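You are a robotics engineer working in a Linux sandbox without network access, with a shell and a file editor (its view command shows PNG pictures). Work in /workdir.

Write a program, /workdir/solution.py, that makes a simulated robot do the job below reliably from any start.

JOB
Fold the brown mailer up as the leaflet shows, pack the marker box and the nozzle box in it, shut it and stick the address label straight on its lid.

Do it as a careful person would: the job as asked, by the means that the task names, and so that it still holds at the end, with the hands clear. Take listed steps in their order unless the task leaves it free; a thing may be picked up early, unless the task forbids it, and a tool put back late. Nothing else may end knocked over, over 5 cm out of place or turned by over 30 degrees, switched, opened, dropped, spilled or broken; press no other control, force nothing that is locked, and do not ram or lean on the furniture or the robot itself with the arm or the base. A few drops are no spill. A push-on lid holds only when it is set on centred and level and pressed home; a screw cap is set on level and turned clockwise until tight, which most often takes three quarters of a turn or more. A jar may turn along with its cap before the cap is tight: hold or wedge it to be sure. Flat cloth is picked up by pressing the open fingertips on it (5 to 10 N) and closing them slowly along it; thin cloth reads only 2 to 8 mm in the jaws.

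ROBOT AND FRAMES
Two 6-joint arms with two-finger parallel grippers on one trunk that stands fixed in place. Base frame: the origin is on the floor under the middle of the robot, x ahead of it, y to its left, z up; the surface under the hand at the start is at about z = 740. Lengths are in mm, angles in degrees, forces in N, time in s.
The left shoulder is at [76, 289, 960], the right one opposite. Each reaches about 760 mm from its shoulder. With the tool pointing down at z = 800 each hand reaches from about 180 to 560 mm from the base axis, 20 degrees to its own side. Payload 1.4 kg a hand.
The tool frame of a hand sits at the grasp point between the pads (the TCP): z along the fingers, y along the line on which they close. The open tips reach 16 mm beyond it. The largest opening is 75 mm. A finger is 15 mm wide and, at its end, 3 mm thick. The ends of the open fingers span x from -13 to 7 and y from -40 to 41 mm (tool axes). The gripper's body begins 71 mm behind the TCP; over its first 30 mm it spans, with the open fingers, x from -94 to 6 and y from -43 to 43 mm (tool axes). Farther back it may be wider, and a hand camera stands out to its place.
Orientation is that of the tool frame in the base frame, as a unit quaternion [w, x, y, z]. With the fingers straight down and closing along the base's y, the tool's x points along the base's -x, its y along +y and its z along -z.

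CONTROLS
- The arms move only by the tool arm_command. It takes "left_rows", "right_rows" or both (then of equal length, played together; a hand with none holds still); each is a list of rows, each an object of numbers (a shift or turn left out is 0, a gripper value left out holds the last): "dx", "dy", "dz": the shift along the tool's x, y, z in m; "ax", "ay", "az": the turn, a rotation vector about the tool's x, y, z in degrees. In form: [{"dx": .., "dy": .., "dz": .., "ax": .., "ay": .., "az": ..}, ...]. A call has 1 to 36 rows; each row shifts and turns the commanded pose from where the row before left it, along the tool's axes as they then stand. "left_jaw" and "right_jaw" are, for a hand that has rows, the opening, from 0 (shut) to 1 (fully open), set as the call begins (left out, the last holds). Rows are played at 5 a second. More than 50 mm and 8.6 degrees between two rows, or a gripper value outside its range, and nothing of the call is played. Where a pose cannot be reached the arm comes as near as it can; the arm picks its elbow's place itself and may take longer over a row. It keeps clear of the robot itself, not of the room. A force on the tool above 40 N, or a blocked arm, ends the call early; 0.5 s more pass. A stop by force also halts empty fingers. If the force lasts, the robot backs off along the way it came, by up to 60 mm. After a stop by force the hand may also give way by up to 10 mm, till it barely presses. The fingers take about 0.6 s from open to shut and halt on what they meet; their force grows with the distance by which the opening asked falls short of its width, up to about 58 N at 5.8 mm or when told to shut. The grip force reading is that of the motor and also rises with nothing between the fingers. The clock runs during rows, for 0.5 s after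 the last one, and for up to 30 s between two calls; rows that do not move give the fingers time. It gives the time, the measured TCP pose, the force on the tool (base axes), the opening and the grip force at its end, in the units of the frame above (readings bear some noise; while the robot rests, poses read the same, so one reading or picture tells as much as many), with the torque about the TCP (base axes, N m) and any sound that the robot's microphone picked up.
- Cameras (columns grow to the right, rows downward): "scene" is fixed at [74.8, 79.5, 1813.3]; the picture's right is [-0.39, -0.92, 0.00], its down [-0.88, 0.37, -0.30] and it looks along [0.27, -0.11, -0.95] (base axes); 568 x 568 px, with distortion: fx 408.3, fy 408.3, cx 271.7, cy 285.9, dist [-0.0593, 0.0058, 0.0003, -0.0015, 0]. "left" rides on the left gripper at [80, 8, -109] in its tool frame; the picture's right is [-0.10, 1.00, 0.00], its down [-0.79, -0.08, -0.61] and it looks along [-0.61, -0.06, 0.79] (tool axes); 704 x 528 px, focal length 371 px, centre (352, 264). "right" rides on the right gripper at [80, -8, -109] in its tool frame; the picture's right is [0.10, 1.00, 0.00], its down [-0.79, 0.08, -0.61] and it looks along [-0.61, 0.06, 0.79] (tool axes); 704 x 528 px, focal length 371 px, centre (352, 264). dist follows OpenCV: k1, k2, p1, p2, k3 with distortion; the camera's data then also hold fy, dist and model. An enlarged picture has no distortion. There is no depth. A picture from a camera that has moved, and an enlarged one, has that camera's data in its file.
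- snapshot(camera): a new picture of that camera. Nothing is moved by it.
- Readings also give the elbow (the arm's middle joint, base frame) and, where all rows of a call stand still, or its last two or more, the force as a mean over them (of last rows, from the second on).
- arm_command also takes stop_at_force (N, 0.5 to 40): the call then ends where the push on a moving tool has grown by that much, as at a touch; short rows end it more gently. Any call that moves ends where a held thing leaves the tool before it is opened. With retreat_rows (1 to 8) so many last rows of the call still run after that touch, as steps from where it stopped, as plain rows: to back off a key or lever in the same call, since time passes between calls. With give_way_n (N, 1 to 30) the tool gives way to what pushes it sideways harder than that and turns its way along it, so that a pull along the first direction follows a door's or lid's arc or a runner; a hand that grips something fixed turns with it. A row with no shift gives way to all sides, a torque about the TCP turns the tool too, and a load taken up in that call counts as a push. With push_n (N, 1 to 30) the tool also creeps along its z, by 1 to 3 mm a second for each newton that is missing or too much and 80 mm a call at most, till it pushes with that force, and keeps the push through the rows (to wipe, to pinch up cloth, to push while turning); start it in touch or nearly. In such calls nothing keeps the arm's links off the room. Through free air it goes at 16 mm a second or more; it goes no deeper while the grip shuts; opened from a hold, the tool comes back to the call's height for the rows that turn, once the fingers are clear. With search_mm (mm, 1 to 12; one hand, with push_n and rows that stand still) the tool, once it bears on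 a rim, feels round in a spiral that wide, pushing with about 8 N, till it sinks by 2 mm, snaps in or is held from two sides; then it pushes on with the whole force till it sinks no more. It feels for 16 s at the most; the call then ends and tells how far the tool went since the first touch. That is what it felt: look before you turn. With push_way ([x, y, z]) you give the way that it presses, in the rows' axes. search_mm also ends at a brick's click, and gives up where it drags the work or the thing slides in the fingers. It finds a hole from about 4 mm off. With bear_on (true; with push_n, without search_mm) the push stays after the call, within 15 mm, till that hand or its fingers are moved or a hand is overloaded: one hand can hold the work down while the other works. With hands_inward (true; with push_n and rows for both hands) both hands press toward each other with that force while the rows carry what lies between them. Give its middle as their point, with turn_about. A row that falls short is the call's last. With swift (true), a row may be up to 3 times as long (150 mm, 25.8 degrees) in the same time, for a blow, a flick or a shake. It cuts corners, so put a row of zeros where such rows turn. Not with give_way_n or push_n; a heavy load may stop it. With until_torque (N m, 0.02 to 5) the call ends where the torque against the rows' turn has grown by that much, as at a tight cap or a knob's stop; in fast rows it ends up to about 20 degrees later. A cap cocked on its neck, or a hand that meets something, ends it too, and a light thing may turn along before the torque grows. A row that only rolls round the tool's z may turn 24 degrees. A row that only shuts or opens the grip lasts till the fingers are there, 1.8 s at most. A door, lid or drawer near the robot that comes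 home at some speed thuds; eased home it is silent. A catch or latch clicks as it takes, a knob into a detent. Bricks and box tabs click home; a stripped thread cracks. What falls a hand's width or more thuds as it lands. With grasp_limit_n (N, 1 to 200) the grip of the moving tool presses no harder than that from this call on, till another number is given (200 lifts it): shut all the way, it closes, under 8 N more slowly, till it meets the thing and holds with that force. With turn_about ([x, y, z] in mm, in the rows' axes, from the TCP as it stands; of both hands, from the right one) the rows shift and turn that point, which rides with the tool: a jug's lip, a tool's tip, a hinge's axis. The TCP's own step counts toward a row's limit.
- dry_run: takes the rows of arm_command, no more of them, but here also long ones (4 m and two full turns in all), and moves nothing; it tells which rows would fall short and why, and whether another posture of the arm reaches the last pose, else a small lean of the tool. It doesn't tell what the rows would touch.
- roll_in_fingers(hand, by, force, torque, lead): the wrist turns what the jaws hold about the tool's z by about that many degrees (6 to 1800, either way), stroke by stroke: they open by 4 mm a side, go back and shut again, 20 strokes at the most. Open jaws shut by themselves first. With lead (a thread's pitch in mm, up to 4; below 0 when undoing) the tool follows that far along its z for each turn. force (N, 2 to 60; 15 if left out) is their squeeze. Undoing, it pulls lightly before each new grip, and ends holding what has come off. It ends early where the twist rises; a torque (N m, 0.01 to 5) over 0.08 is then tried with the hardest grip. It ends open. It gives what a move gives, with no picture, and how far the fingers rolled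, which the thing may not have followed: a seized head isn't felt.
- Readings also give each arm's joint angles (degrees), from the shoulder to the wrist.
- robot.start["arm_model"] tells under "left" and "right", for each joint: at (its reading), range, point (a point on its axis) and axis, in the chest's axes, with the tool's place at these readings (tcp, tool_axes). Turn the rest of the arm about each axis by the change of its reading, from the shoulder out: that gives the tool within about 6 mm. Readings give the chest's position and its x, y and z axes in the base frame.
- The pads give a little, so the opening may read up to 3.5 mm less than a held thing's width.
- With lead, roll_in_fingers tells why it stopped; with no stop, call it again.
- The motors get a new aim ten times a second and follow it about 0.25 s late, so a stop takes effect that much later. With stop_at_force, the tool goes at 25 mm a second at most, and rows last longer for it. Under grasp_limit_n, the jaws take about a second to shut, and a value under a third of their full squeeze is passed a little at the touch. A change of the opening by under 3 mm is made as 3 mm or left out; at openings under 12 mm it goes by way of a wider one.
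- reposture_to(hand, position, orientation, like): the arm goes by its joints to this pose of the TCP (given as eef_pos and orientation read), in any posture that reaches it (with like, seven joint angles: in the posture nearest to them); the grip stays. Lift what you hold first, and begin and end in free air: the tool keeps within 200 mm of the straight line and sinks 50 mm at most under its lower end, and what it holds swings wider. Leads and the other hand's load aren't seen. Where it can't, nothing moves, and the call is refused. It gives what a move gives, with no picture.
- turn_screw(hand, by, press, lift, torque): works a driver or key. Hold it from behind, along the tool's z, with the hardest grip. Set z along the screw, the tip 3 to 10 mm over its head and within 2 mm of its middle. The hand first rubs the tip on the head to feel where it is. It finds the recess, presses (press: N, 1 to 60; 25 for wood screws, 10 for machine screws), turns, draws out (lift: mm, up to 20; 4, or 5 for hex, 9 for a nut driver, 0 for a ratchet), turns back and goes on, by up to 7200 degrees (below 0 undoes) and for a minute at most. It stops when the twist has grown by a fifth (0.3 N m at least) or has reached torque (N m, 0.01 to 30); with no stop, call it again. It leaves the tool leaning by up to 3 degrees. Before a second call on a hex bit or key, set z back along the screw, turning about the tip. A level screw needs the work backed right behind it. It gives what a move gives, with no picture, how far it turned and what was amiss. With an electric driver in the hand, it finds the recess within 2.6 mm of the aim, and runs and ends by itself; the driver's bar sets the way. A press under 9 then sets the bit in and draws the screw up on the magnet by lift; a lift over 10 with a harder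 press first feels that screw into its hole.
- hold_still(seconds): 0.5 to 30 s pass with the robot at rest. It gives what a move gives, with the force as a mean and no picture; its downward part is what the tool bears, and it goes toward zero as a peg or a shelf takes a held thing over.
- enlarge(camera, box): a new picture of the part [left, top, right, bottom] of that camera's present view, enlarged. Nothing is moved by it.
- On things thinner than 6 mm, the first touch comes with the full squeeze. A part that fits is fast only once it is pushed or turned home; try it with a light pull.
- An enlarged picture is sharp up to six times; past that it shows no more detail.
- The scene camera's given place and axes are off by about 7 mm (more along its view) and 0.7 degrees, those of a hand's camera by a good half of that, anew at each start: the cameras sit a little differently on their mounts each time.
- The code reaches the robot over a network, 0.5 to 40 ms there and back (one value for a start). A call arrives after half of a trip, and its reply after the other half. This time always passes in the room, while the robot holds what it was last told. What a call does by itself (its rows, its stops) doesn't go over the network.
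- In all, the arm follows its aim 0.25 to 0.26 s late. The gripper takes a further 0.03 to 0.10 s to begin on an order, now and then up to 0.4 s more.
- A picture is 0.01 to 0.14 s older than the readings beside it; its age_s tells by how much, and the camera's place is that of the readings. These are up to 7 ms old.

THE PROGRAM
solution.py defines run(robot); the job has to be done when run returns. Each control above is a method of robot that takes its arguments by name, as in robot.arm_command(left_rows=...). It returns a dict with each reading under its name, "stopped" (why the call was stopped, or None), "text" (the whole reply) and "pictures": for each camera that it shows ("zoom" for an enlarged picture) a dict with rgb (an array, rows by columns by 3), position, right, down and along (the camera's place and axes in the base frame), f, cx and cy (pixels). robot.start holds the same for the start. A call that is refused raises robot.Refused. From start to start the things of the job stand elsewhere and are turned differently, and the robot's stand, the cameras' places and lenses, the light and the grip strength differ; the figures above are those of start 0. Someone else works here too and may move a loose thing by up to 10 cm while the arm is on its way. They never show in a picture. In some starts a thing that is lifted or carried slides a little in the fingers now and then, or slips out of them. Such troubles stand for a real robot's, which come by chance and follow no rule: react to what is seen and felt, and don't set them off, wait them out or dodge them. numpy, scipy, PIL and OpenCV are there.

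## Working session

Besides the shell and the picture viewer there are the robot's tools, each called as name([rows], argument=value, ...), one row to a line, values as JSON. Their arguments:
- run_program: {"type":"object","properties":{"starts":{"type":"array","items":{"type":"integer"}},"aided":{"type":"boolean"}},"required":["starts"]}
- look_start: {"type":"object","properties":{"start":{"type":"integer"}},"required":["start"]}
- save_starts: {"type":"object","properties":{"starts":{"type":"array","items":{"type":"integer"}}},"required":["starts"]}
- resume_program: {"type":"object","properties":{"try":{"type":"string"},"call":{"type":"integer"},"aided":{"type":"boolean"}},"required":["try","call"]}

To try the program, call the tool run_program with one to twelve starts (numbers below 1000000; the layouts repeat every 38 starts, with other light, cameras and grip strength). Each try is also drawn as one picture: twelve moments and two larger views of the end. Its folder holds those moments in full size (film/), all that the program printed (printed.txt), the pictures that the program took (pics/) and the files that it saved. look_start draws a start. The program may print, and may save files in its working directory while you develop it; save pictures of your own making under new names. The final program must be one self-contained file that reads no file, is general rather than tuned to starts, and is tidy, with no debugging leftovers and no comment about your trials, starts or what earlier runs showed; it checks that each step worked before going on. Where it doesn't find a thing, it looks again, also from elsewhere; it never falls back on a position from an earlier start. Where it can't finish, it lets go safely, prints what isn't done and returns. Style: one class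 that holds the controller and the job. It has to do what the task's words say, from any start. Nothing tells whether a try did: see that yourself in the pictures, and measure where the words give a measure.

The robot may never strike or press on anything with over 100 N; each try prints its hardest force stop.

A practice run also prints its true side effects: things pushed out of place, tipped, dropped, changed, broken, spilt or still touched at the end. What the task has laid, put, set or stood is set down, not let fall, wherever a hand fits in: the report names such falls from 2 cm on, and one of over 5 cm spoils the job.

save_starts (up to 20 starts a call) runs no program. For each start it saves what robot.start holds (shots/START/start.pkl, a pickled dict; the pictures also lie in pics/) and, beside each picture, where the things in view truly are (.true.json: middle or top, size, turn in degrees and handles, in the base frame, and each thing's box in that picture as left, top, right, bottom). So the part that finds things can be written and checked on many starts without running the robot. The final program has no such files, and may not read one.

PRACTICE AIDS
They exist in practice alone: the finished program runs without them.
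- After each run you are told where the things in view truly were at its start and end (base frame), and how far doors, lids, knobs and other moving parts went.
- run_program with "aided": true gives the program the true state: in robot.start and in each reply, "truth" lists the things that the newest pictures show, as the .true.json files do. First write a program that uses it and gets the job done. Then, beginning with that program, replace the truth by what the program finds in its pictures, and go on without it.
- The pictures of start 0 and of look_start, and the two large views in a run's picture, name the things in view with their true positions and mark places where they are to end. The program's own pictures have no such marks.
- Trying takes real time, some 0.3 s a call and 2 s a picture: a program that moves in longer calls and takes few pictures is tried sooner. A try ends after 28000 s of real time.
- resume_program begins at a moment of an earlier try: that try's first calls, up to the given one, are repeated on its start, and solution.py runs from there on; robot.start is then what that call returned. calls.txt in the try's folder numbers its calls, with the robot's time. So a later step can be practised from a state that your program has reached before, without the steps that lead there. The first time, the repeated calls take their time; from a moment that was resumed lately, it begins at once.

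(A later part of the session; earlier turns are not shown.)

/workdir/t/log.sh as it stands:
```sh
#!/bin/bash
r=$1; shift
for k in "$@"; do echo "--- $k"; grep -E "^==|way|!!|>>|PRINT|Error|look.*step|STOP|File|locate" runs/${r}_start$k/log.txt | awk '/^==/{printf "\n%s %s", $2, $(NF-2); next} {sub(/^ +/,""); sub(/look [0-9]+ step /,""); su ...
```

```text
truly, at the start (base frame, mm): brown mailer middle [368.0, -25.0, 741.0], turned -88.0 degrees; marker box middle [394.0, 466.0, 758.0], turned -68.0 degrees; brown mailer inside top [372.0, -25.0, 743.0], turned -88.0 degrees; nozzle box middle [425.0, 388.0, 758.0], turned -68.0 degrees; address label middle [484.0, -400.0, 815.0], turned -70.0 degrees; brown mailer right front ear middle [284.0, -142.0, 741.0], turned to -0.0 degrees (shut 90.0, open 0.0); brown mailer front wall middle [280.0, -27.0, 741.0], turned to 0.0 degrees (shut 90.0, open 0.0); brown mailer right outer wall middle [372.0, -151.0, 741.0], turned to -0.0 degrees (shut 90.0, open 0.0); brown mailer left inner wall middle [362.0, 172.0, 741.0], turned to 0.0 degrees (shut 90.0, open 0.0); brown mailer right wall top middle [373.0, -186.0, 741.0], turned to 0.0 degrees (shut 90.0, open 0.0); brown mailer left wall top middle [363.0, 137.0, 741.0], turned to 0.0 degrees (shut 90.0, open 0.0); brown mailer right inner wall middle [374.0, -222.0, 741.0], turned to 0.0 degrees (shut 90.0, open 0.0); brown mailer right back ear middle [459.0, -137.0, 741.0], turned to 0.0 degrees (shut 90.0, open 0.0); brown mailer back wall middle [457.0, -22.0, 741.0], turned to -0.0 degrees (shut 90.0, open 0.0); web order board middle [400.0, 423.0, 744.0], turned -68.0 degrees; brown mailer left outer wall middle [365.0, 101.0, 741.0], turned to -0.0 degrees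 (shut 90.0, open 0.0)
truly, at the end (base frame, mm): brown mailer middle [372.0, 16.0, 741.0], turned -79.0 degrees; address label middle [374.0, -10.0, 806.0], turned -78.0 degrees; web order board middle [400.0, 423.0, 744.0], turned -68.0 degrees; label feeder middle [522.0, -386.0, 777.0], turned -70.0 degrees; brown mailer left wall top middle [355.0, 105.0, 807.0], turned to 83.6 degrees (shut 90.0, open 0.0); brown mailer left outer wall middle [354.0, 108.0, 774.0], turned to 89.6 degrees (shut 90.0, open 0.0); brown mailer left front ear middle [323.0, 98.0, 773.0], turned to 89.5 degrees (shut 90.0, open 0.0); brown mailer left inner wall middle [355.0, 101.0, 775.0], turned to 95.7 degrees (shut 90.0, open 0.0); brown mailer left lid wing middle [357.0, 97.0, 780.0], turned to 90.0 degrees (shut 90.0, open 0.0); brown mailer right wall top middle [390.0, -72.0, 807.0], turned to 89.8 degrees (shut 90.0, open 0.0); brown mailer right front ear middle [359.0, -78.0, 773.0], turned to 89.5 degrees (shut 90.0, open 0.0); brown mailer right outer wall middle [391.0, -76.0, 774.0], turned to 89.6 degrees (shut 90.0, open 0.0); brown mailer right inner wall middle [389.0, -69.0, 775.0], turned to 89.6 degrees (shut 90.0, open 0.0); brown mailer right lid wing middle [389.0, -64.0, 780.0], turned to 90.8 degrees (shut 90.0, open 0.0); web order leaflet middle [689.0, 374.0, 873.0], turned -92.0 degrees; brown mailer lid middle [373.0, 16.0, 804.0], turned to 91.2 degrees (shut 90.0, open 0.0)
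truly, parts that move: brown mailer right front ear turns from 90 (shut) to 0 (open) degrees: -0 at the start, -6.3 to 149.6 on the way, 89.5 at the end; brown mailer front wall turns from 90 (shut) to 0 (open) degrees: 0 at the start, 0 to 138 on the way, 89.2 at the end; brown mailer right outer wall turns from 90 (shut) to 0 (open) degrees: -0 at the start, -0.3 to 90.4 on the way, 89.6 at the end; brown mailer left inner wall turns from 90 (shut) to 0 (open) degrees: 0 at the start, 0 to 120.4 on the way, 95.7 at the end; brown mailer right wall top turns from 90 (shut) to 0 (open) degrees: 0 at the start, -0.8 to 98.8 on the way, 89.8 at the end; brown mailer left wall top turns from 90 (shut) to 0 (open) degrees: 0 at the start, -0.7 to 86.5 on the way, 83.6 at the end; brown mailer right inner wall turns from 90 (shut) to 0 (open) degrees: 0 at the start, 0 to 103.3 on the way, 89.6 at the end; brown mailer right back ear turns from 90 (shut) to 0 (open) degrees: 0 at the start, 0 to 140.6 on the way, 89.5 at the end

start 100: the program ran to its end; ended at 555 s after 318 calls; force stops 0; side effects: none; picture: runs/081_start100/film.png
truly, at the start (base frame, mm): brown mailer middle [447.0, -25.0, 741.0], turned -54.0 degrees; marker box middle [443.0, 370.0, 758.0], turned 26.0 degrees; brown mailer inside top [450.0, -23.0, 743.0], turned -54.0 degrees; nozzle box middle [518.0, 406.0, 758.0], turned 26.0 degrees; address label middle [567.0, -350.0, 815.0], turned -124.0 degrees; brown mailer front wall middle [375.0, -77.0, 741.0], turned to 0.0 degrees (shut 90.0, open 0.0); brown mailer left inner wall middle [332.0, 135.0, 741.0], turned to 0.0 degrees (shut 90.0, open 0.0); brown mailer left wall top middle [352.0, 106.0, 741.0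], turned to -0.0 degrees (shut 90.0, open 0.0); brown mailer left front ear middle [308.0, 17.0, 741.0], turned to -0.0 degrees (shut 90.0, open 0.0); brown mailer left back ear middle [451.0, 119.0, 741.0], turned to 0.0 degrees (shut 90.0, open 0.0); brown mailer left outer wall middle [373.0, 77.0, 741.0], turned to -0.0 degrees (shut 90.0, open 0.0); brown mailer left lid wing middle [528.0, 164.0, 741.0], turned to 0.0 degrees (shut 90.0, open 0.0); brown mailer right front ear middle [442.0, -170.0, 741.0], turned to -0.0 degrees (shut 90.0, open 0.0); web order board middle [485.0, 379.0, 744.0], turned 26.0 degrees; brown mailer right outer wall middle [520.0, -127.0, 741.0], turned to -0.0 degrees (shut 90.0, open 0.0); brown mailer back wall middle [519.0, 27.0, 741.0], turned to -0.0 degrees (shut 90.0, open 0.0)
truly, at the end (base frame, mm): brown mailer middle [411.0, -90.0, 742.0], turned -83.0 degrees; marker box middle [443.0, 370.0, 758.0], turned 26.0 degrees; nozzle box middle [518.0, 406.0, 758.0], turned 26.0 degrees; address label middle [567.0, -350.0, 815.0], turned -124.0 degrees; brown mailer right front ear middle [342.0, -214.0, 759.0], turned to 0.4 degrees (shut 90.0, open 0.0); brown mailer right inner wall middle [433.0, -286.0, 743.0], turned to 0.7 degrees (shut 90.0, open 0.0); brown mailer right wall top middle [429.0, -251.0, 742.0], turned to 0.9 degrees (shut 90.0, open 0.0); brown mailer right outer wall middle [425.0, -215.0, 742.0], turned to 0.5 degrees (shut 90.0, open 0.0); brown mailer front wall middle [328.0, -100.0, 759.0], turned to 33.4 degrees (shut 90.0, open 0.0); label feeder middle [600.0, -372.0, 777.0], turned -124.0 degrees; brown mailer right back ear middle [508.0, -173.0, 766.0], turned to 83.1 degrees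 (shut 90.0, open 0.0); web order board middle [485.0, 379.0, 744.0], turned 26.0 degrees
truly, parts that move: brown mailer front wall turns from 90 (shut) to 0 (open) degrees: 0 at the start, 0 to 60.8 on the way, 33.4 at the end; brown mailer left inner wall turns from 90 (shut) to 0 (open) degrees: 0 at the start, 0 to 0 on the way, 0 at the end; brown mailer left wall top turns from 90 (shut) to 0 (open) degrees: -0 at the start, -0 to -0 on the way, 0 at the end; brown mailer left front ear turns from 90 (shut) to 0 (open) degrees: -0 at the start, -0 to 0.1 on the way, 0.1 at the end; brown mailer left back ear turns from 90 (shut) to 0 (open) degrees: 0 at the start, 0 to 140.6 on the way, 83 at the end; brown mailer left outer wall turns from 90 (shut) to 0 (open) degrees: -0 at the start, -0 to 0.4 on the way, 0.1 at the end; brown mailer left lid wing turns from 90 (shut) to 0 (open) degrees: 0 at the start, 0 to 1.2 on the way, 1.1 at the end; brown mailer right front ear turns from 90 (shut) to 0 (open) degrees: -0 at the start, -0 to 0.5 on the way, 0.4 at the end

start 101: the program ran to its end; ended at 461 s after 295 calls; force stops 0; side effects: none; picture: runs/081_start101/film.png
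truly, at the start (base frame, mm): brown mailer middle [470.0, 5.0, 741.0], turned -96.0 degrees; marker box middle [653.0, 351.0, 758.0], turned -166.0 degrees; brown mailer inside top [474.0, 5.0, 743.0], turned -96.0 degrees; nozzle box middle [571.0, 330.0, 758.0], turned -166.0 degrees; address label middle [632.0, -367.0, 815.0], turned -123.0 degrees; brown mailer right front ear middle [370.0, -100.0, 741.0], turned to -0.0 degrees (shut 90.0, open 0.0); brown mailer right outer wall middle [456.0, -120.0, 741.0], turned to -0.0 degrees (shut 90.0, open 0.0); brown mailer right wall top middle [453.0, -156.0, 741.0], turned to 0.0 degrees (shut 90.0, open 0.0); brown mailer right inner wall middle [449.0, -191.0, 741.0], turned to 0.0 degrees (shut 90.0, open 0.0); brown mailer front wall middle [381.0, 14.0, 741.0], turned to -0.0 degrees (shut 90.0, open 0.0); brown mailer right back ear middle [545.0, -119.0, 741.0], turned to 0.0 degrees (shut 90.0, open 0.0); brown mailer left front ear middle [394.0, 128.0, 741.0], turned to -0.0 degrees (shut 90.0, open 0.0); brown mailer back wall middle [558.0, -4.0, 741.0], turned to -0.0 degrees (shut 90.0, open 0.0); brown mailer left outer wall middle [483.0, 130.0, 741.0], turned to -0.0 degrees (shut 90.0, open 0.0); brown mailer right lid wing middle [634.0, -119.0, 741.0], turned to 0.0 degrees (shut 90.0, open 0.0); brown mailer left wall top middle [486.0, 166.0, 741.0], turned to 0.0 degrees (shut 90.0, open 0.0)
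truly, at the end (base frame, mm): brown mailer middle [443.0, 17.0, 741.0], turned -96.0 degrees; marker box middle [653.0, 351.0, 758.0], turned -166.0 degrees; brown mailer inside top [447.0, 17.0, 743.0], turned -96.0 degrees; nozzle box middle [571.0, 330.0, 758.0], turned -166.0 degrees; address label middle [632.0, -367.0, 815.0], turned -123.0 degrees; brown mailer right inner wall middle [421.0, -178.0, 742.0], turned to 0.0 degrees (shut 90.0, open 0.0); brown mailer right wall top middle [425.0, -143.0, 742.0], turned to 0.0 degrees (shut 90.0, open 0.0); brown mailer left inner wall middle [466.0, 213.0, 743.0], turned to 0.6 degrees (shut 90.0, open 0.0); brown mailer left front ear middle [375.0, 141.0, 760.0], turned to 0.0 degrees (shut 90.0, open 0.0); brown mailer right front ear middle [349.0, -88.0, 760.0], turned to -0.0 degrees (shut 90.0, open 0.0); brown mailer left wall top middle [462.0, 178.0, 742.0], turned to 0.7 degrees (shut 90.0, open 0.0); brown mailer right outer wall middle [429.0, -108.0, 742.0], turned to 0.1 degrees (shut 90.0, open 0.0); brown mailer left outer wall middle [458.0, 143.0, 742.0], turned to 0.4 degrees (shut 90.0, open 0.0); label feeder middle [666.0, -389.0, 777.0], turned -123.0 degrees; web order board middle [610.0, 350.0, 744.0], turned -166.0 degrees; brown mailer right back ear middle [520.0, -85.0, 766.0], turned to 83.1 degrees (shut 90.0, open 0.0)
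truly, parts that move: brown mailer right front ear turns from 90 (shut) to 0 (open) degrees: -0 at the start, -0 to -0 on the way, -0 at the end; brown mailer right outer wall turns from 90 (shut) to 0 (open) degrees: -0 at the start, -0 to 0.2 on the way, 0.1 at the end; brown mailer right wall top turns from 90 (shut) to 0 (open) degrees: 0 at the start, 0 to 0 on the way, 0 at the end; brown mailer right inner wall turns from 90 (shut) to 0 (open) degrees: 0 at the start, 0 to 0 on the way, 0 at the end; brown mailer front wall turns from 90 (shut) to 0 (open) degrees: -0 at the start, -0 to 65.9 on the way, 35.9 at the end; brown mailer right back ear turns from 90 (shut) to 0 (open) degrees: 0 at the start, 0 to 141 on the way, 83.1 at the end; brown mailer left front ear turns from 90 (shut) to 0 (open) degrees: -0 at the start, -0 to -0 on the way, 0 at the end; brown mailer back wall turns from 90 (shut) to 0 (open) degrees: -0 at the start, -0.4 to 4.2 on the way, 0 at the end

start 97: the program ran to its end; ended at 1463 s after 779 calls; force stops 1, the hardest at 40 N; side effects: none; picture: runs/081_start97/film.png
truly, at the start (base frame, mm): brown mailer middle [368.0, -92.0, 741.0], turned -80.0 degrees; marker box middle [506.0, 294.0, 758.0], turned -123.0 degrees; brown mailer inside top [372.0, -91.0, 743.0], turned -80.0 degrees; nozzle box middle [460.0, 223.0, 758.0], turned -123.0 degrees; address label middle [481.0, -483.0, 815.0], turned -56.0 degrees; brown mailer left inner wall middle [332.0, 102.0, 741.0], turned to 0.0 degrees (shut 90.0, open 0.0); brown mailer left wall top middle [339.0, 67.0, 741.0], turned to 0.0 degrees (shut 90.0, open 0.0); brown mailer right wall top middle [397.0, -251.0, 741.0], turned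 to 0.0 degrees (shut 90.0, open 0.0); brown mailer right outer wall middle [391.0, -216.0, 741.0], turned to -0.0 degrees (shut 90.0, open 0.0); brown mailer right inner wall middle [403.0, -286.0, 741.0], turned to 0.0 degrees (shut 90.0, open 0.0); brown mailer left outer wall middle [345.0, 32.0, 741.0], turned to -0.0 degrees (shut 90.0, open 0.0); brown mailer right front ear middle [302.0, -221.0, 741.0], turned to -0.0 degrees (shut 90.0, open 0.0); brown mailer left front ear middle [261.0, 5.0, 741.0], turned to -0.0 degrees (shut 90.0, open 0.0); brown mailer right back ear middle [475.0, -189.0, 741.0], turned to 0.0 degrees (shut 90.0, open 0.0); brown mailer left back ear middle [433.0, 37.0, 741.0], turned to 0.0 degrees (shut 90.0, open 0.0); brown mailer front wall middle [281.0, -108.0, 741.0], turned to -0.0 degrees (shut 90.0, open 0.0)
truly, at the end (base frame, mm): brown mailer middle [368.0, -79.0, 741.0], turned -87.0 degrees; marker box middle [506.0, 294.0, 758.0], turned -123.0 degrees; brown mailer inside top [372.0, -79.0, 743.0], turned -87.0 degrees; nozzle box middle [460.0, 223.0, 758.0], turned -123.0 degrees; address label middle [481.0, -483.0, 815.0], turned -56.0 degrees; brown mailer right inner wall middle [380.0, -276.0, 742.0], turned to 0.3 degrees (shut 90.0, open 0.0); brown mailer right wall top middle [378.0, -241.0, 742.0], turned to -0.3 degrees (shut 90.0, open 0.0); label feeder middle [515.0, -460.0, 777.0], turned -56.0 degrees; brown mailer right front ear middle [337.0, -173.0, 776.0], turned to 84.9 degrees (shut 90.0, open 0.0); brown mailer right outer wall middle [376.0, -205.0, 742.0], turned to 0.4 degrees (shut 90.0, open 0.0); brown mailer right back ear middle [435.0, -168.0, 781.0], turned to 83.2 degrees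 (shut 90.0, open 0.0); web order board middle [475.0, 264.0, 744.0], turned -123.0 degrees; brown mailer right lid wing middle [517.0, -177.0, 825.0], turned to 0.6 degrees (shut 90.0, open 0.0); brown mailer left inner wall middle [357.0, 114.0, 758.0], turned to 0.9 degrees (shut 90.0, open 0.0); brown mailer front wall middle [307.0, -83.0, 773.0], turned to 81.5 degrees (shut 90.0, open 0.0); brown mailer left wall top middle [359.0, 82.0, 744.0], turned to 21.3 degrees (shut 90.0, open 0.0)
truly, parts that move: brown mailer left inner wall turns from 90 (shut) to 0 (open) degrees: 0 at the start, -0.3 to 4.9 on the way, 0.9 at the end; brown mailer left wall top turns from 90 (shut) to 0 (open) degrees: 0 at the start, -0.7 to 26.6 on the way, 21.3 at the end; brown mailer right wall top turns from 90 (shut) to 0 (open) degrees: 0 at the start, -0.8 to 0.8 on the way, -0.3 at the end; brown mailer right outer wall turns from 90 (shut) to 0 (open) degrees: -0 at the start, -2.8 to 1.1 on the way, 0.4 at the end; brown mailer right inner wall turns from 90 (shut) to 0 (open) degrees: 0 at the start, 0 to 1.3 on the way, 0.3 at the end; brown mailer left outer wall turns from 90 (shut) to 0 (open) degrees: -0 at the start, -1.7 to 9.3 on the way, 1.3 at the end; brown mailer right front ear turns from 90 (shut) to 0 (open) degrees: -0 at the start, -6.8 to 149.9 on the way, 84.9 at the end; brown mailer left front ear turns from 90 (shut) to 0 (open) degrees: -0 at the start, -6.8 to 150 on the way, 71.7 at the end

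start 107: the program ran to its end; ended at 1244 s after 722 calls; force stops 0; side effects: parcel label is still touched; picture: runs/081_start107/film.png
truly, at the start (base frame, mm): brown mailer middle [325.0, -120.0, 741.0], turned -73.0 degrees; marker box middle [348.0, 263.0, 758.0], turned 176.0 degrees; brown mailer inside top [328.0, -119.0, 743.0], turned -73.0 degrees; nozzle box middle [264.0, 269.0, 758.0], turned 176.0 degrees; address label middle [338.0, -429.0, 815.0], turned -103.0 degrees; brown mailer left inner wall middle [267.0, 68.0, 741.0], turned to 0.0 degrees (shut 90.0, open 0.0); brown mailer left wall top middle [277.0, 34.0, 741.0], turned to 0.0 degrees (shut 90.0, open 0.0); brown mailer left outer wall middle [287.0, 0.0, 741.0], turned to -0.0 degrees (shut 90.0, open 0.0); brown mailer left back ear middle [374.0, 15.0, 741.0], turned to 0.0 degrees (shut 90.0, open 0.0); brown mailer left lid wing middle [462.0, 33.0, 741.0], turned to 0.0 degrees (shut 90.0, open 0.0); web order board middle [307.0, 276.0, 744.0], turned 176.0 degrees; brown mailer left front ear middle [207.0, -36.0, 741.0], turned to -0.0 degrees (shut 90.0, open 0.0); brown mailer front wall middle [240.0, -147.0, 741.0], turned to 0.0 degrees (shut 90.0, open 0.0); brown mailer right front ear middle [275.0, -256.0, 741.0], turned to -0.0 degrees (shut 90.0, open 0.0); brown mailer right outer wall middle [362.0, -241.0, 741.0], turned to -0.0 degrees (shut 90.0, open 0.0); brown mailer right wall top middle [372.0, -275.0, 741.0], turned to 0.0 degrees (shut 90.0, open 0.0)
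truly, at the end (base frame, mm): address label middle [315.0, -422.0, 916.0], turned 34.0 degrees; label feeder middle [378.0, -438.0, 777.0], turned -102.0 degrees; web order board middle [307.0, 276.0, 744.0], turned 176.0 degrees; brown mailer right wall top middle [396.0, -111.0, 807.0], turned to 90.0 degrees (shut 90.0, open 0.0); brown mailer right outer wall middle [397.0, -114.0, 774.0], turned to 89.6 degrees (shut 90.0, open 0.0); brown mailer right inner wall middle [396.0, -107.0, 775.0], turned to 89.3 degrees (shut 90.0, open 0.0); brown mailer left wall top middle [366.0, 67.0, 807.0], turned to 85.7 degrees (shut 90.0, open 0.0); web order leaflet middle [619.0, 276.0, 873.0], turned -94.0 degrees; brown mailer left outer wall middle [365.0, 70.0, 774.0], turned to 89.6 degrees (shut 90.0, open 0.0); brown mailer left inner wall middle [366.0, 63.0, 775.0], turned to 93.7 degrees (shut 90.0, open 0.0); brown mailer left lid wing middle [368.0, 58.0, 780.0], turned to 91.0 degrees (shut 90.0, open 0.0); brown mailer front wall middle [325.0, -32.0, 774.0], turned to 89.2 degrees (shut 90.0, open 0.0); brown mailer lid middle [381.0, -22.0, 804.0], turned to 91.2 degrees (shut 90.0, open 0.0); brown mailer back wall middle [436.0, -13.0, 774.0], turned to 91.2 degrees (shut 90.0, open 0.0)
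truly, parts that move: brown mailer left inner wall turns from 90 (shut) to 0 (open) degrees: 0 at the start, 0 to 114.7 on the way, 93.7 at the end; brown mailer left wall top turns from 90 (shut) to 0 (open) degrees: 0 at the start, -0.7 to 89.1 on the way, 85.7 at the end; brown mailer left outer wall turns from 90 (shut) to 0 (open) degrees: -0 at the start, -0.1 to 90.4 on the way, 89.6 at the end; brown mailer left back ear turns from 90 (shut) to 0 (open) degrees: 0 at the start, 0 to 139 on the way, 89.5 at the end; brown mailer left lid wing turns from 90 (shut) to 0 (open) degrees: 0 at the start, 0 to 152.6 on the way, 91 at the end; brown mailer left front ear turns from 90 (shut) to 0 (open) degrees: -0 at the start, -7.8 to 149.8 on the way, 89.5 at the end; brown mailer front wall turns from 90 (shut) to 0 (open) degrees: 0 at the start, 0 to 138.7 on the way, 89.2 at the end; brown mailer right front ear turns from 90 (shut) to 0 (open) degrees: -0 at the start, -7.8 to 149.2 on the way, 89.5 at the end

start 108: the program ran to its end; ended at 362 s after 208 calls; force stops 0; side effects: none; picture: runs/081_start108/film.png
truly, at the start (base frame, mm): brown mailer middle [284.0, -226.0, 741.0], turned -83.0 degrees; marker box middle [314.0, 192.0, 758.0], turned 89.0 degrees; brown mailer inside top [288.0, -225.0, 743.0], turned -83.0 degrees; nozzle box middle [316.0, 276.0, 758.0], turned 89.0 degrees; address label middle [384.0, -447.0, 815.0], turned -108.0 degrees; brown mailer left inner wall middle [258.0, -31.0, 741.0], turned to 0.0 degrees (shut 90.0, open 0.0); brown mailer right back ear middle [386.0, -329.0, 741.0], turned to 0.0 degrees (shut 90.0, open 0.0); brown mailer left wall top middle [263.0, -66.0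, 741.0], turned to 0.0 degrees (shut 90.0, open 0.0); brown mailer back wall middle [372.0, -214.0, 741.0], turned to -0.0 degrees (shut 90.0, open 0.0); brown mailer right outer wall middle [300.0, -351.0, 741.0], turned to -0.0 degrees (shut 90.0, open 0.0); brown mailer left outer wall middle [267.0, -101.0, 741.0], turned to -0.0 degrees (shut 90.0, open 0.0); brown mailer right wall top middle [305.0, -386.0, 741.0], turned to 0.0 degrees (shut 90.0, open 0.0); brown mailer right lid wing middle [473.0, -308.0, 741.0], turned to 0.0 degrees (shut 90.0, open 0.0); brown mailer left back ear middle [356.0, -101.0, 741.0], turned to 0.0 degrees (shut 90.0, open 0.0); brown mailer lid middle [459.0, -203.0, 741.0], turned to -0.0 degrees (shut 90.0, open 0.0); label feeder middle [423.0, -459.0, 777.0], turned -108.0 degrees
truly, at the end (base frame, mm): brown mailer middle [360.0, -154.0, 742.0], turned -106.0 degrees; marker box middle [314.0, 192.0, 758.0], turned 89.0 degrees; brown mailer inside top [364.0, -155.0, 743.0], turned -106.0 degrees; nozzle box middle [316.0, 276.0, 758.0], turned 89.0 degrees; address label middle [384.0, -447.0, 815.0], turned -108.0 degrees; brown mailer left back ear middle [470.0, -90.0, 766.0], turned to 82.8 degrees (shut 90.0, open 0.0); brown mailer front wall middle [275.0, -129.0, 742.0], turned to 0.0 degrees (shut 90.0, open 0.0); brown mailer left outer wall middle [395.0, -33.0, 742.0], turned to 0.0 degrees (shut 90.0, open 0.0); brown mailer right front ear middle [243.0, -240.0, 742.0], turned to 0.2 degrees (shut 90.0, open 0.0); brown mailer left wall top middle [405.0, 1.0, 742.0], turned to -0.0 degrees (shut 90.0, open 0.0); brown mailer back wall middle [445.0, -179.0, 742.0], turned to -0.1 degrees (shut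 90.0, open 0.0); brown mailer left inner wall middle [415.0, 35.0, 742.0], turned to -0.0 degrees (shut 90.0, open 0.0); brown mailer left lid wing middle [559.0, -102.0, 742.0], turned to 0.1 degrees (shut 90.0, open 0.0); brown mailer right outer wall middle [324.0, -275.0, 742.0], turned to 0.1 degrees (shut 90.0, open 0.0); brown mailer left front ear middle [308.0, -19.0, 742.0], turned to 0.0 degrees (shut 90.0, open 0.0); brown mailer lid middle [529.0, -204.0, 742.0], turned to 0.3 degrees (shut 90.0, open 0.0)
truly, parts that move: brown mailer left inner wall turns from 90 (shut) to 0 (open) degrees: 0 at the start, 0 to 0 on the way, -0 at the end; brown mailer right back ear turns from 90 (shut) to 0 (open) degrees: 0 at the start, 0 to 144.7 on the way, 85.4 at the end; brown mailer left wall top turns from 90 (shut) to 0 (open) degrees: 0 at the start, 0 to 0 on the way, -0 at the end; brown mailer back wall turns from 90 (shut) to 0 (open) degrees: -0 at the start, -0.3 to -0 on the way, -0.1 at the end; brown mailer right outer wall turns from 90 (shut) to 0 (open) degrees: -0 at the start, -0 to 0.2 on the way, 0.1 at the end; brown mailer left outer wall turns from 90 (shut) to 0 (open) degrees: -0 at the start, -0 to -0 on the way, 0 at the end; brown mailer right wall top turns from 90 (shut) to 0 (open) degrees: 0 at the start, 0 to 0.1 on the way, 0.1 at the end; brown mailer right lid wing turns from 90 (shut) to 0 (open) degrees: 0 at the start, 0 to 0.4 on the way, 0.4 at the end

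start 112: the program ran to its end; ended at 1347 s after 790 calls; force stops 0; side effects: parcel label is still touched; picture: runs/081_start112/film.png
truly, at the start (base frame, mm): brown mailer middle [448.0, 85.0, 741.0], turned -124.0 degrees; marker box middle [497.0, 435.0, 758.0], turned -145.0 degrees; brown mailer inside top [451.0, 83.0, 743.0], turned -124.0 degrees; nozzle box middle [428.0, 387.0, 758.0], turned -145.0 degrees; address label middle [457.0, -351.0, 815.0], turned -84.0 degrees; brown mailer right inner wall middle [338.0, -78.0, 741.0], turned to 0.0 degrees (shut 90.0, open 0.0); brown mailer right wall top middle [358.0, -49.0, 741.0], turned to 0.0 degrees (shut 90.0, open 0.0); brown mailer right front ear middle [311.0, 39.0, 741.0], turned to -0.0 degrees (shut 90.0, open 0.0); brown mailer right outer wall middle [378.0, -19.0, 741.0], turned to -0.0 degrees (shut 90.0, open 0.0); brown mailer right back ear middle [456.0, -59.0, 741.0], turned to 0.0 degrees (shut 90.0, open 0.0); brown mailer front wall middle [374.0, 135.0, 741.0], turned to 0.0 degrees (shut 90.0, open 0.0); web order board middle [456.0, 419.0, 744.0], turned -145.0 degrees; brown mailer back wall middle [522.0, 36.0, 741.0], turned to -0.0 degrees (shut 90.0, open 0.0); brown mailer right lid wing middle [535.0, -101.0, 741.0], turned to 0.0 degrees (shut 90.0, open 0.0); brown mailer left front ear middle [440.0, 230.0, 741.0], turned to -0.0 degrees (shut 90.0, open 0.0); brown mailer lid middle [594.0, -13.0, 741.0], turned to -0.0 degrees (shut 90.0, open 0.0)
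truly, at the end (base frame, mm): address label middle [279.0, -357.0, 909.0], turned -139.0 degrees; web order board middle [456.0, 419.0, 744.0], turned -145.0 degrees; label feeder middle [497.0, -347.0, 777.0], turned -84.0 degrees; brown mailer left wall top middle [342.0, 119.0, 807.0], turned to 83.5 degrees (shut 90.0, open 0.0); brown mailer left outer wall middle [340.0, 122.0, 774.0], turned to 89.6 degrees (shut 90.0, open 0.0); brown mailer left inner wall middle [343.0, 115.0, 775.0], turned to 95.8 degrees (shut 90.0, open 0.0); brown mailer right wall top middle [403.0, -51.0, 807.0], turned to 89.6 degrees (shut 90.0, open 0.0); brown mailer right outer wall middle [404.0, -54.0, 774.0], turned to 89.6 degrees (shut 90.0, open 0.0); brown mailer right inner wall middle [402.0, -47.0, 775.0], turned to 89.8 degrees (shut 90.0, open 0.0); brown mailer lid middle [373.0, 34.0, 804.0], turned to 91.2 degrees (shut 90.0, open 0.0); brown mailer back wall middle [425.0, 53.0, 774.0], turned to 91.2 degrees (shut 90.0, open 0.0); brown mailer tuck flap middle [322.0, 16.0, 773.0], turned to 88.4 degrees (shut 90.0, open 0.0); brown mailer front wall middle [319.0, 15.0, 774.0], turned to 89.2 degrees (shut 90.0, open 0.0)
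truly, parts that move: brown mailer right inner wall turns from 90 (shut) to 0 (open) degrees: 0 at the start, 0 to 109.6 on the way, 89.8 at the end; brown mailer right wall top turns from 90 (shut) to 0 (open) degrees: 0 at the start, -0.2 to 98.9 on the way, 89.6 at the end; brown mailer right front ear turns from 90 (shut) to 0 (open) degrees: -0 at the start, -3.9 to 149.9 on the way, 89.5 at the end; brown mailer right outer wall turns from 90 (shut) to 0 (open) degrees: -0 at the start, -0 to 90.4 on the way, 89.6 at the end; brown mailer right back ear turns from 90 (shut) to 0 (open) degrees: 0 at the start, 0 to 137.7 on the way, 89.5 at the end; brown mailer front wall turns from 90 (shut) to 0 (open) degrees: 0 at the start, 0 to 136.7 on the way, 89.2 at the end; brown mailer back wall turns from 90 (shut) to 0 (open) degrees: -0 at the start, -0.3 to 91.2 on the way, 91.2 at the end; brown mailer right lid wing turns from 90 (shut) to 0 (open) degrees: 0 at the start, 0 to 152 on the way, 90.7 at the end

start 89: the program ran to its end; ended at 1370 s after 798 calls; force stops 1, the hardest at 40 N; side effects: none; picture: runs/081_start89/film.png
truly, at the start (base frame, mm): brown mailer middle [287.0, 113.0, 741.0], turned -102.0 degrees; marker box middle [345.0, 510.0, 758.0], turned -28.0 degrees; brown mailer inside top [291.0, 112.0, 743.0], turned -102.0 degrees; nozzle box middle [419.0, 471.0, 758.0], turned -28.0 degrees; address label middle [417.0, -276.0, 815.0], turned -60.0 degrees; brown mailer right outer wall middle [260.0, -10.0, 741.0], turned to -0.0 degrees (shut 90.0, open 0.0); brown mailer left inner wall middle [329.0, 306.0, 741.0], turned to 0.0 degrees (shut 90.0, open 0.0); brown mailer left wall top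 middle [322.0, 271.0, 741.0], turned to 0.0 degrees (shut 90.0, open 0.0); brown mailer right wall top middle [252.0, -45.0, 741.0], turned to 0.0 degrees (shut 90.0, open 0.0); brown mailer right back ear middle [348.0, -18.0, 741.0], turned to 0.0 degrees (shut 90.0, open 0.0); brown mailer right front ear middle [176.0, 20.0, 741.0], turned to -0.0 degrees (shut 90.0, open 0.0); brown mailer left outer wall middle [314.0, 236.0, 741.0], turned to -0.0 degrees (shut 90.0, open 0.0); brown mailer back wall middle [374.0, 94.0, 741.0], turned to -0.0 degrees (shut 90.0, open 0.0); brown mailer right inner wall middle [244.0, -79.0, 741.0], turned to 0.0 degrees (shut 90.0, open 0.0); brown mailer front wall middle [200.0, 132.0, 741.0], turned to 0.0 degrees (shut 90.0, open 0.0); web order board middle [378.0, 482.0, 744.0], turned -28.0 degrees
truly, at the end (base frame, mm): brown mailer middle [405.0, -77.0, 741.0], turned -84.0 degrees; address label middle [409.0, -101.0, 806.0], turned -83.0 degrees; web order board middle [378.0, 482.0, 744.0], turned -28.0 degrees; label feeder middle [452.0, -256.0, 777.0], turned -60.0 degrees; brown mailer right wall top middle [415.0, -167.0, 807.0], turned to 89.6 degrees (shut 90.0, open 0.0); brown mailer right front ear middle [383.0, -170.0, 773.0], turned to 89.5 degrees (shut 90.0, open 0.0); brown mailer right outer wall middle [415.0, -170.0, 774.0], turned to 89.6 degrees (shut 90.0, open 0.0); brown mailer right inner wall middle [415.0, -163.0, 775.0], turned to 89.8 degrees (shut 90.0, open 0.0); brown mailer right lid wing middle [415.0, -159.0, 780.0], turned to 89.4 degrees (shut 90.0, open 0.0); brown mailer front wall middle [349.0, -84.0, 774.0], turned to 89.3 degrees (shut 90.0, open 0.0); brown mailer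 tuck flap middle [352.0, -83.0, 773.0], turned to 88.3 degrees (shut 90.0, open 0.0); brown mailer lid middle [406.0, -77.0, 804.0], turned to 91.3 degrees (shut 90.0, open 0.0); web order leaflet middle [645.0, 420.0, 873.0], turned -90.0 degrees; brown mailer back wall middle [461.0, -71.0, 774.0], turned to 91.1 degrees (shut 90.0, open 0.0); brown mailer left wall top middle [395.0, 12.0, 807.0], turned to 85.4 degrees (shut 90.0, open 0.0); brown mailer left outer wall middle [395.0, 16.0, 774.0], turned to 89.6 degrees (shut 90.0, open 0.0)
truly, parts that move: brown mailer right outer wall turns from 90 (shut) to 0 (open) degrees: -0 at the start, -0 to 90.4 on the way, 89.6 at the end; brown mailer left inner wall turns from 90 (shut) to 0 (open) degrees: 0 at the start, 0 to 110.7 on the way, 93.9 at the end; brown mailer left wall top turns from 90 (shut) to 0 (open) degrees: 0 at the start, -0.8 to 87.5 on the way, 85.4 at the end; brown mailer right wall top turns from 90 (shut) to 0 (open) degrees: 0 at the start, 0 to 99.1 on the way, 89.6 at the end; brown mailer right back ear turns from 90 (shut) to 0 (open) degrees: 0 at the start, 0 to 140.5 on the way, 89.5 at the end; brown mailer right front ear turns from 90 (shut) to 0 (open) degrees: -0 at the start, -9 to 149.6 on the way, 89.5 at the end; brown mailer left outer wall turns from 90 (shut) to 0 (open) degrees: -0 at the start, -1.6 to 90.4 on the way, 89.6 at the end; brown mailer back wall turns from 90 (shut) to 0 (open) degrees: -0 at the start, -0.4 to 91.2 on the way, 91.1 at the end

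start 93: the program ran to its end; ended at 1198 s after 747 calls; force stops 0; side effects: none; picture: runs/081_start93/film.png
truly, at the start (base frame, mm): brown mailer middle [476.0, 15.0, 741.0], turned -120.0 degrees; marker box middle [422.0, 301.0, 758.0], turned 30.0 degrees; brown mailer inside top [480.0, 13.0, 743.0], turned -120.0 degrees; nozzle box middle [495.0, 343.0, 758.0], turned 30.0 degrees; address label middle [546.0, -380.0, 815.0], turned -85.0 degrees; brown mailer right front ear middle [343.0, -40.0, 741.0], turned to -0.0 degrees (shut 90.0, open 0.0); brown mailer left front ear middle [459.0, 158.0, 741.0], turned to -0.0 degrees (shut 90.0, open 0.0); brown mailer right wall top middle [394.0, -125.0, 741.0], turned to 0.0 degrees (shut 90.0, open 0.0); brown mailer right inner wall middle [376.0, -155.0, 741.0], turned to 0.0 degrees (shut 90.0, open 0.0); brown mailer right outer wall middle [413.0, -94.0, 741.0], turned to -0.0 degrees (shut 90.0, open 0.0); brown mailer front wall middle [400.0, 60.0, 741.0], turned to 0.0 degrees (shut 90.0, open 0.0); web order board middle [463.0, 313.0, 744.0], turned 30.0 degrees; brown mailer left outer wall middle [540.0, 123.0, 741.0], turned to -0.0 degrees (shut 90.0, open 0.0); brown mailer left wall top middle [559.0, 154.0, 741.0], turned to 0.0 degrees (shut 90.0, open 0.0); brown mailer right back ear middle [494.0, -129.0, 741.0], turned to 0.0 degrees (shut 90.0, open 0.0); brown mailer left inner wall middle [576.0, 184.0, 741.0], turned to 0.0 degrees (shut 90.0, open 0.0)
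truly, at the end (base frame, mm): address label middle [284.0, -364.0, 895.0], turned -144.0 degrees; web order board middle [463.0, 313.0, 744.0], turned 30.0 degrees; label feeder middle [586.0, -376.0, 777.0], turned -85.0 degrees; brown mailer right wall top middle [385.0, -90.0, 806.0], turned to 94.1 degrees (shut 90.0, open 0.0); brown mailer left wall top middle [385.0, 91.0, 807.0], turned to 85.8 degrees (shut 90.0, open 0.0); brown mailer right outer wall middle [385.0, -93.0, 774.0], turned to 89.6 degrees (shut 90.0, open 0.0); brown mailer left outer wall middle [385.0, 94.0, 774.0], turned to 89.6 degrees (shut 90.0, open 0.0); brown mailer right inner wall middle [385.0, -86.0, 774.0], turned to 85.4 degrees (shut 90.0, open 0.0); brown mailer left inner wall middle [385.0, 87.0, 775.0], turned to 93.5 degrees (shut 90.0, open 0.0); brown mailer left lid wing middle [386.0, 83.0, 780.0], turned to 89.1 degrees (shut 90.0, open 0.0); brown mailer lid middle [385.0, 0.0, 804.0], turned to 91.2 degrees (shut 90.0, open 0.0); brown mailer front wall middle [328.0, 0.0, 774.0], turned to 89.2 degrees (shut 90.0, open 0.0); brown mailer tuck flap middle [331.0, 0.0, 773.0], turned to 88.4 degrees (shut 90.0, open 0.0)
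truly, parts that move: brown mailer right front ear turns from 90 (shut) to 0 (open) degrees: -0 at the start, -7.3 to 150 on the way, 89.5 at the end; brown mailer left front ear turns from 90 (shut) to 0 (open) degrees: -0 at the start, -7.3 to 149.5 on the way, 89.5 at the end; brown mailer right wall top turns from 90 (shut) to 0 (open) degrees: 0 at the start, -0.7 to 98.3 on the way, 94.1 at the end; brown mailer right inner wall turns from 90 (shut) to 0 (open) degrees: 0 at the start, 0 to 94.8 on the way, 85.4 at the end; brown mailer right outer wall turns from 90 (shut) to 0 (open) degrees: -0 at the start, -0.5 to 90.4 on the way, 89.6 at the end; brown mailer front wall turns from 90 (shut) to 0 (open) degrees: 0 at the start, 0 to 138.5 on the way, 89.2 at the end; brown mailer left outer wall turns from 90 (shut) to 0 (open) degrees: -0 at the start, -1 to 90.4 on the way, 89.6 at the end; brown mailer left wall top turns from 90 (shut) to 0 (open) degrees: 0 at the start, -0.6 to 88.7 on the way, 85.8 at the end
```

```bash
cd /workdir; for k in 77 100 101 108; do t/log.sh 081 $k | tail -7 | cut -c1-520; done
```

```text
603 t=1005 | way crease left | sl mv8 M(418,1,-84) err (0,-2,1.3) 0.82/216 0.82/211 lwing 91/90 rwing 90/89 tf 40/?
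619 t=1038 | way carry (440,-30,-80) right front wall [1. 0. 0.] 10 | sl mv6 M(443,-27,-80) err (1,2,0.8) 0.89/286 
640 t=1092 | way shut left | !! 660 the lid is stuck on its way down | T: the lid is stuck on its way down. | sl mv7 M(448,-26,-79) err (396,-136,-29.1) tilt 31 0.01/3 0.01/3 0.00/0 0.00/0 tf 40/86 lid 12/11 rwing 92/89 lwing 92/90 | sl mv0 M(448,-26,-79) err (399,-129,-28.1) tilt 31 0.00/0 0.00/0 0.01/1 0.02/3 rwing 92/89 tf 84/86 lid 96/11 lwing 92/? | lr mv0 M(257,-430,178) err (595,-531,49.7) tilt 31 0.00/0 0.00/0 0.00/0 0.00/0 tf 40/86 lid 84/11 rwing 92/89 lwing 92/90
683 t=1142 | way drag (485,-15,178) right -50 | sl mv0 M(490,-59,178) err (449,-118,49.7) tilt 31 0.00/0 0.00/0 0.00/0 0.00/0 tf 40/85 lid 60/11 | sl mv0 M(490,-59,178) err (449,-118,49.7) tilt 31 0.00/0 0.03/8 tf 40/85 lid 60/11 | lr mv83 M(275,399,-68) err (-44,0,-16.8) tilt 31 0.25/28 0.59/39 tf 40/85 lid 60/11
746 t=1207 | way drag (455,-15,-68) left 0 | sl mv0 M(447,59,-68) err (276,106,3.1) 0.00/0 0.00/0 0.00/0 0.00/0  lid 68/? | sl mv0 M(447,59,-68) err (276,106,3.1) 0.00/0 0.00/0  | lr mv7 M(263,355,91) err (-64,26,-17.4) 0.08/4 0.00/0 
814 t=1276 | way press left -50 |  mv0 M(252,357,89) err ? 0.00/0 0.00/0 0.00/0 0.00/0  lid 88/? |  mv0 M(252,357,89) err ? 0.00/0 0.00/0 0.00/0 0.00/0  lid 88/? | l mv0 M(263,390,90) err (-97,37,-18.4) 0.00/0 0.00/0 0.00/0 0.00/0  lid 92/?
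837 t=1349 | !! 837 there is no place for the mailer | File "/workdir/w/job.py", line 198, in step | action, *arguments = self.arrange(ways, self.labellings() if ways[0][0] == 'shut' else ()) | File "/workdir/w/dev.py", line 87, in arrange | File "/workdir/w/job.py", line 70, in arrange | File "/workdir/w/dev.py", line 93, in expect | File "/workdir/w/ctl.py", line 45, in expect | raise RuntimeError(trouble) | RuntimeError: there is no place for the mailer
104 t=204 | way carry (395,0,-90) left left back ear [-0. -1. -0.] 10 | slr mv1 M(394,0,-89) err (0,-2,-0.0) 0.86/260 
124 t=231 | way back_ear right | slr mv3 M(394,0,-89) err (0,-1,0.0) 0.83/263 0.84/264 rbe 86/83
173 t=306 | way carry (425,-75,-80) right right back ear [-0. -1. -0.] 10 | slr mv5 M(420,-76,-80) err (2,0,0.6) 0.86/243 
191 t=355 | way prise right 10 44 | slr mv5 M(422,-74,-80) err (1,0,0.6) 0.91/251 0.82/231 fw 6/33
239 t=425 | way prise right 10 44 | slr mv3 M(420,-74,-80) err (2,-1,0.5) 0.88/246 0.80/228 fw 1/33
280 t=490 | way prise right 10 44 | slr mv4 M(418,-73,-80) err (2,-1,0.3) 0.88/238 0.79/220 fw 0/33
318 t=555
55 t=112 | way drag (425,0,-98) right -50 | slr mv20 M(444,-7,-98) err (-0,1,0.1) 0.90/343 
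74 t=132 | way back_ear right | slr mv1 M(444,-7,-98) err (-0,0,0.3) 0.92/372 0.91/367 rbe 83/83 lbe 0/?
119 t=201 | way back_ear left | slr mv1 M(444,-8,-98) err (0,0,0.2) 0.91/399 0.91/398  lbe 82/?
164 t=271 | way prise left 10 44 | slr mv2 M(446,-7,-98) err (-0,0,-0.4) 0.91/406 0.91/396  fw 8/?
209 t=335 | way prise left 10 44 | slr mv0 M(446,-4,-98) err (-0,1,0.4) 0.90/401 0.90/394  fw 4/?
251 t=397 | way prise left 10 44 | slr mv1 M(445,-1,-98) err (-1,1,-0.6) 0.90/409 0.91/401  fw 8/?
295 t=461
--- 108

57 t=117 | way back_ear left | slr mv2 M(287,-222,-81) err (1,-1,-0.9) 0.90/368 0.90/367 rbe 0/0 lbe 83/?
103 t=189 | way carry (335,-105,-115) right left back ear [-0. -1. -0.] 10 | sr mv4 M(333,-108,-114) err (1,3,-0.2) 0.92/350 
123 t=221 | way back_ear right | sr mv3 M(333,-108,-114) err (1,2,-0.2) 0.92/344 0.92/343 rbe 85/85
174 t=299 | way carry (365,-150,-105) right left back ear [-0. -1. -0.] 10 | sr mv3 M(362,-151,-104) err (2,1,-0.4) 0.94/377 
192 t=330 | way prise right 28 28 | >> 202 right hand out of reach, approached as far as the arm can: row 1 (row 1: the arm would meet the robot's body; short by 11.0 | T: the right arm was stopped: out of reach. | >> 206 right hand out of reach, approached as far as the arm can: row 1 (row 1: the arm would meet the robot's body; short by 5.0  | T: the right arm was stopped: out of reach. | >> 207 right hand out of reach, approached as far as the arm can: row 2 (row 2: the arm would meet the robot's body; short by 
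```

```bash
cd /workdir; for k in 97 107 112 93; do t/log.sh 081 $k | tail -7 | cut -c1-520; done
```

```text
357 t=601 | way front_ear right right | slr mv1 M(378,-91,-95) err (1,1,0.1) 0.96/265 0.96/272 rfe 84/85 fw 81/81
388 t=651 | way front_ear left left | slr mv1 M(378,-91,-95) err (1,0,0.1) 0.97/256 0.97/257 fw 81/81 lfe 84/?
419 t=703 | way back_wall right | slr mv1 M(377,-91,-95) err (0,-0,-0.7) 0.97/265 0.96/263 bw 39/41
487 t=807 | way side_wall left | !! 575 the left wall did not click home | T: the left wall did not click home. | slr mv10 M(372,-87,-93) err (1,1,-0.6) 0.76/237 0.96/280 riw -1/0 rwt 2/0 row -1/0 liw 60/0 bw 43/43 low 0/? lwt 16/?
588 t=1033 | way side_wall left | >> 622 stopped in row 2 (left hand): the force on the tool passed its limit at 40 N (the readings are from after the stop); the co | !! 666 the left wall did not click home | T: the left wall did not click home. | slr mv27 M(360,-94,-87) err (2,-0,-0.4) 0.84/366 0.98/412 riw -3/0 rwt 4/0 row 0/0 liw 19/0 bw 42/44 low 0/? lwt 3/?
681 t=1238 | way side_wall left | !! 766 the left wall did not click home | T: the left wall did not click home. | slr mv5 M(359,-89,-88) err (1,1,0.1) 0.81/326 0.98/380 riw -2/0 rwt 0/0 row 1/0 liw 9/0 lwt 13/21 bw 42/? low 0/?
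779 t=1463
539 t=906 | way wing right | slr mv2 M(391,0,-88) err (1,0,-0.4) 0.85/332 0.85/333 lwing 0/0 rwing 92/90 liw 88/93
565 t=960 | way carry (380,-45,-85) right front wall [1. 0. 0.] 10 | slr mv4 M(376,-44,-85) err (0,1,-0.2) 1.00/422 
585 t=986 | way wing left | slr mv1 M(376,-44,-85) err (-0,1,-0.2) 0.90/386 0.91/408 rwing 92/90 lwing 92/91
609 t=1037 | way crease right | slr mv5 M(375,-43,-85) err (1,0,0.2) 0.98/471 0.98/464 rwing 91/90 tf 39/39 lwing 92/91
627 t=1072 | way carry (395,-15,-75) right front wall [1. 0. 0.] 10 | slr mv9 M(400,-17,-76) err (0,1,-0.3) 0.94/422 
651 t=1119 | way shut right | slr mv27 M(382,-25,-80) err (1,-0,-0.3) 0.98/247 0.99/251 lid 87/91 liw 88/93
680 t=1169 | way label -1 55 20 | locate 683 label sr mv2 0 err (-1,-1,0.4) 1.00/231 1.00/231 | !! 693 the right hand missed the label | T: the right hand missed the label. | slr mv1 M(383,-25,-80) err (1,1,-0.3) 1.00/269 1.00/266 lid 88/91 liw 88/93 | File "/workdir/w/dev.py", line 122, in main | File "/workdir/w/dev.py", line 99, in work | File "/workdir/w/job.py", line 204, in step | File "/workdir/w/job.py", line 150, in refind | File "/workdir/w/dev.py", line 81, in discover | File "/workdir/w/eye.py", line 18
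600 t=986 | way pack nozzle box left (-1, 10, 0, 0) | locate 602 nozzle box l mv3 1 err (-3,-1,-0.8) 0.97/56 0.97/56 | locate 616 nozzle box l mv7 0 err (1,-2,-0.4) 0.80/45 0.80/43 | slr mv2 M(388,61,-87) err (-1,-0,0.4) 0.89/377 liw 88/95
622 t=1015 | way wing right | slr mv1 M(388,61,-87) err (-0,-0,0.4) 0.87/350 0.87/355 lwing -1/0 liw 88/95 rwing 93/?
652 t=1069 | way wing left | slr mv4 M(388,61,-87) err (-1,-0,0.4) 0.89/332 0.89/341 lwing 89/89 liw 88/95 rwing 96/?
681 t=1127 | way crease right | slr mv6 M(383,61,-87) err (-1,-3,-0.3) 0.87/367 0.87/365 lwing 90/89 liw 88/95 tf 40/38 rwing 96/?
699 t=1162 | way carry (395,30,-75) left front wall [-1. -0. -0.] 10 | slr mv2 M(395,28,-74) err (-1,-0,-0.1) 0.86/339 liw 88/95
717 t=1216 | way shut left | slr mv31 M(373,25,-70) err (-1,0,-0.1) 1.00/431 1.00/449 lid 86/91 liw 88/95
748 t=1267 | way label 1 55 0 | locate 751 label sr mv1 0 err (-0,-1,0.1) 1.00/214 1.00/214 | !! 761 the right hand missed the label | T: the right hand missed the label. | slr mv0 M(373,25,-70) err (-1,0,-0.1) 1.00/440 1.00/439 lid 86/91 liw 88/95 | File "/workdir/w/dev.py", line 122, in main | File "/workdir/w/dev.py", line 99, in work | File "/workdir/w/job.py", line 204, in step | File "/workdir/w/job.py", line 150, in refind | File "/workdir/w/dev.py", line 81, in discover | File "/workdir/w/eye.py", line 188,
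554 t=874 | way pack nozzle box left (-1, 10, 0, 0) | locate 556 nozzle box l mv4 2 err (4,1,1.1) 0.95/55 0.98/57 | locate 574 nozzle box l mv6 0 err (2,0,0.3) 0.80/43 0.80/43 | slr mv1 M(387,2,-86) err (-1,-0,0.9) 0.97/386 lwt 92/86 liw 88/93
580 t=908 | way carry (395,0,-90) left front wall [-1. -0. -0.] 10 | sr mv3 M(394,2,-89) err (-1,0,0.5) 0.97/367 lwt 92/86 liw 88/93
597 t=929 | way wing right | slr mv13 M(401,2,-86) err (-1,-1,-0.1) 0.79/241 0.84/256 lwing 0/0 lwt 92/86 rwing 83/80 liw 88/93
623 t=982 | way wing left | sr mv1 M(401,2,-86) err (-1,-0,1.2) 0.86/247 0.86/253 lwing 90/88 lwt 92/86 rwing 83/80 liw 88/93
653 t=1040 | way crease right | sr mv4 M(398,3,-86) err (-1,-3,0.9) 0.84/265 0.84/261 lwing 91/88 lwt 92/86 rwing 83/80 liw 88/93 tf 40/?
673 t=1076 | way shut right | slr mv32 M(379,-3,-90) err (-1,-2,0.5) 0.30/91 1.00/302 lid 87/91 lwt 92/85 rwt 87/94 liw 88/93 rwing 83/88
705 t=1130 | way label 1 55 0 | locate 708 label sr mv2 0 err (-2,2,1.1) 1.00/205 1.00/205 | !! 718 the right hand missed the label | T: the right hand missed the label. | slr mv1 M(380,-4,-90) err (-1,-1,0.5) 0.98/463 0.98/462 lwt 92/85 liw 88/93 lid 86/91 rwt 87/94 | File "/workdir/w/dev.py", line 122, in main | File "/workdir/w/dev.py", line 99, in work | File "/workdir/w/job.py", line 204, in step | File "/workdir/w/job.py", line 150, in refind | File "/workdir/w/dev.py", line 81, in discover | File "/workdir/w
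```

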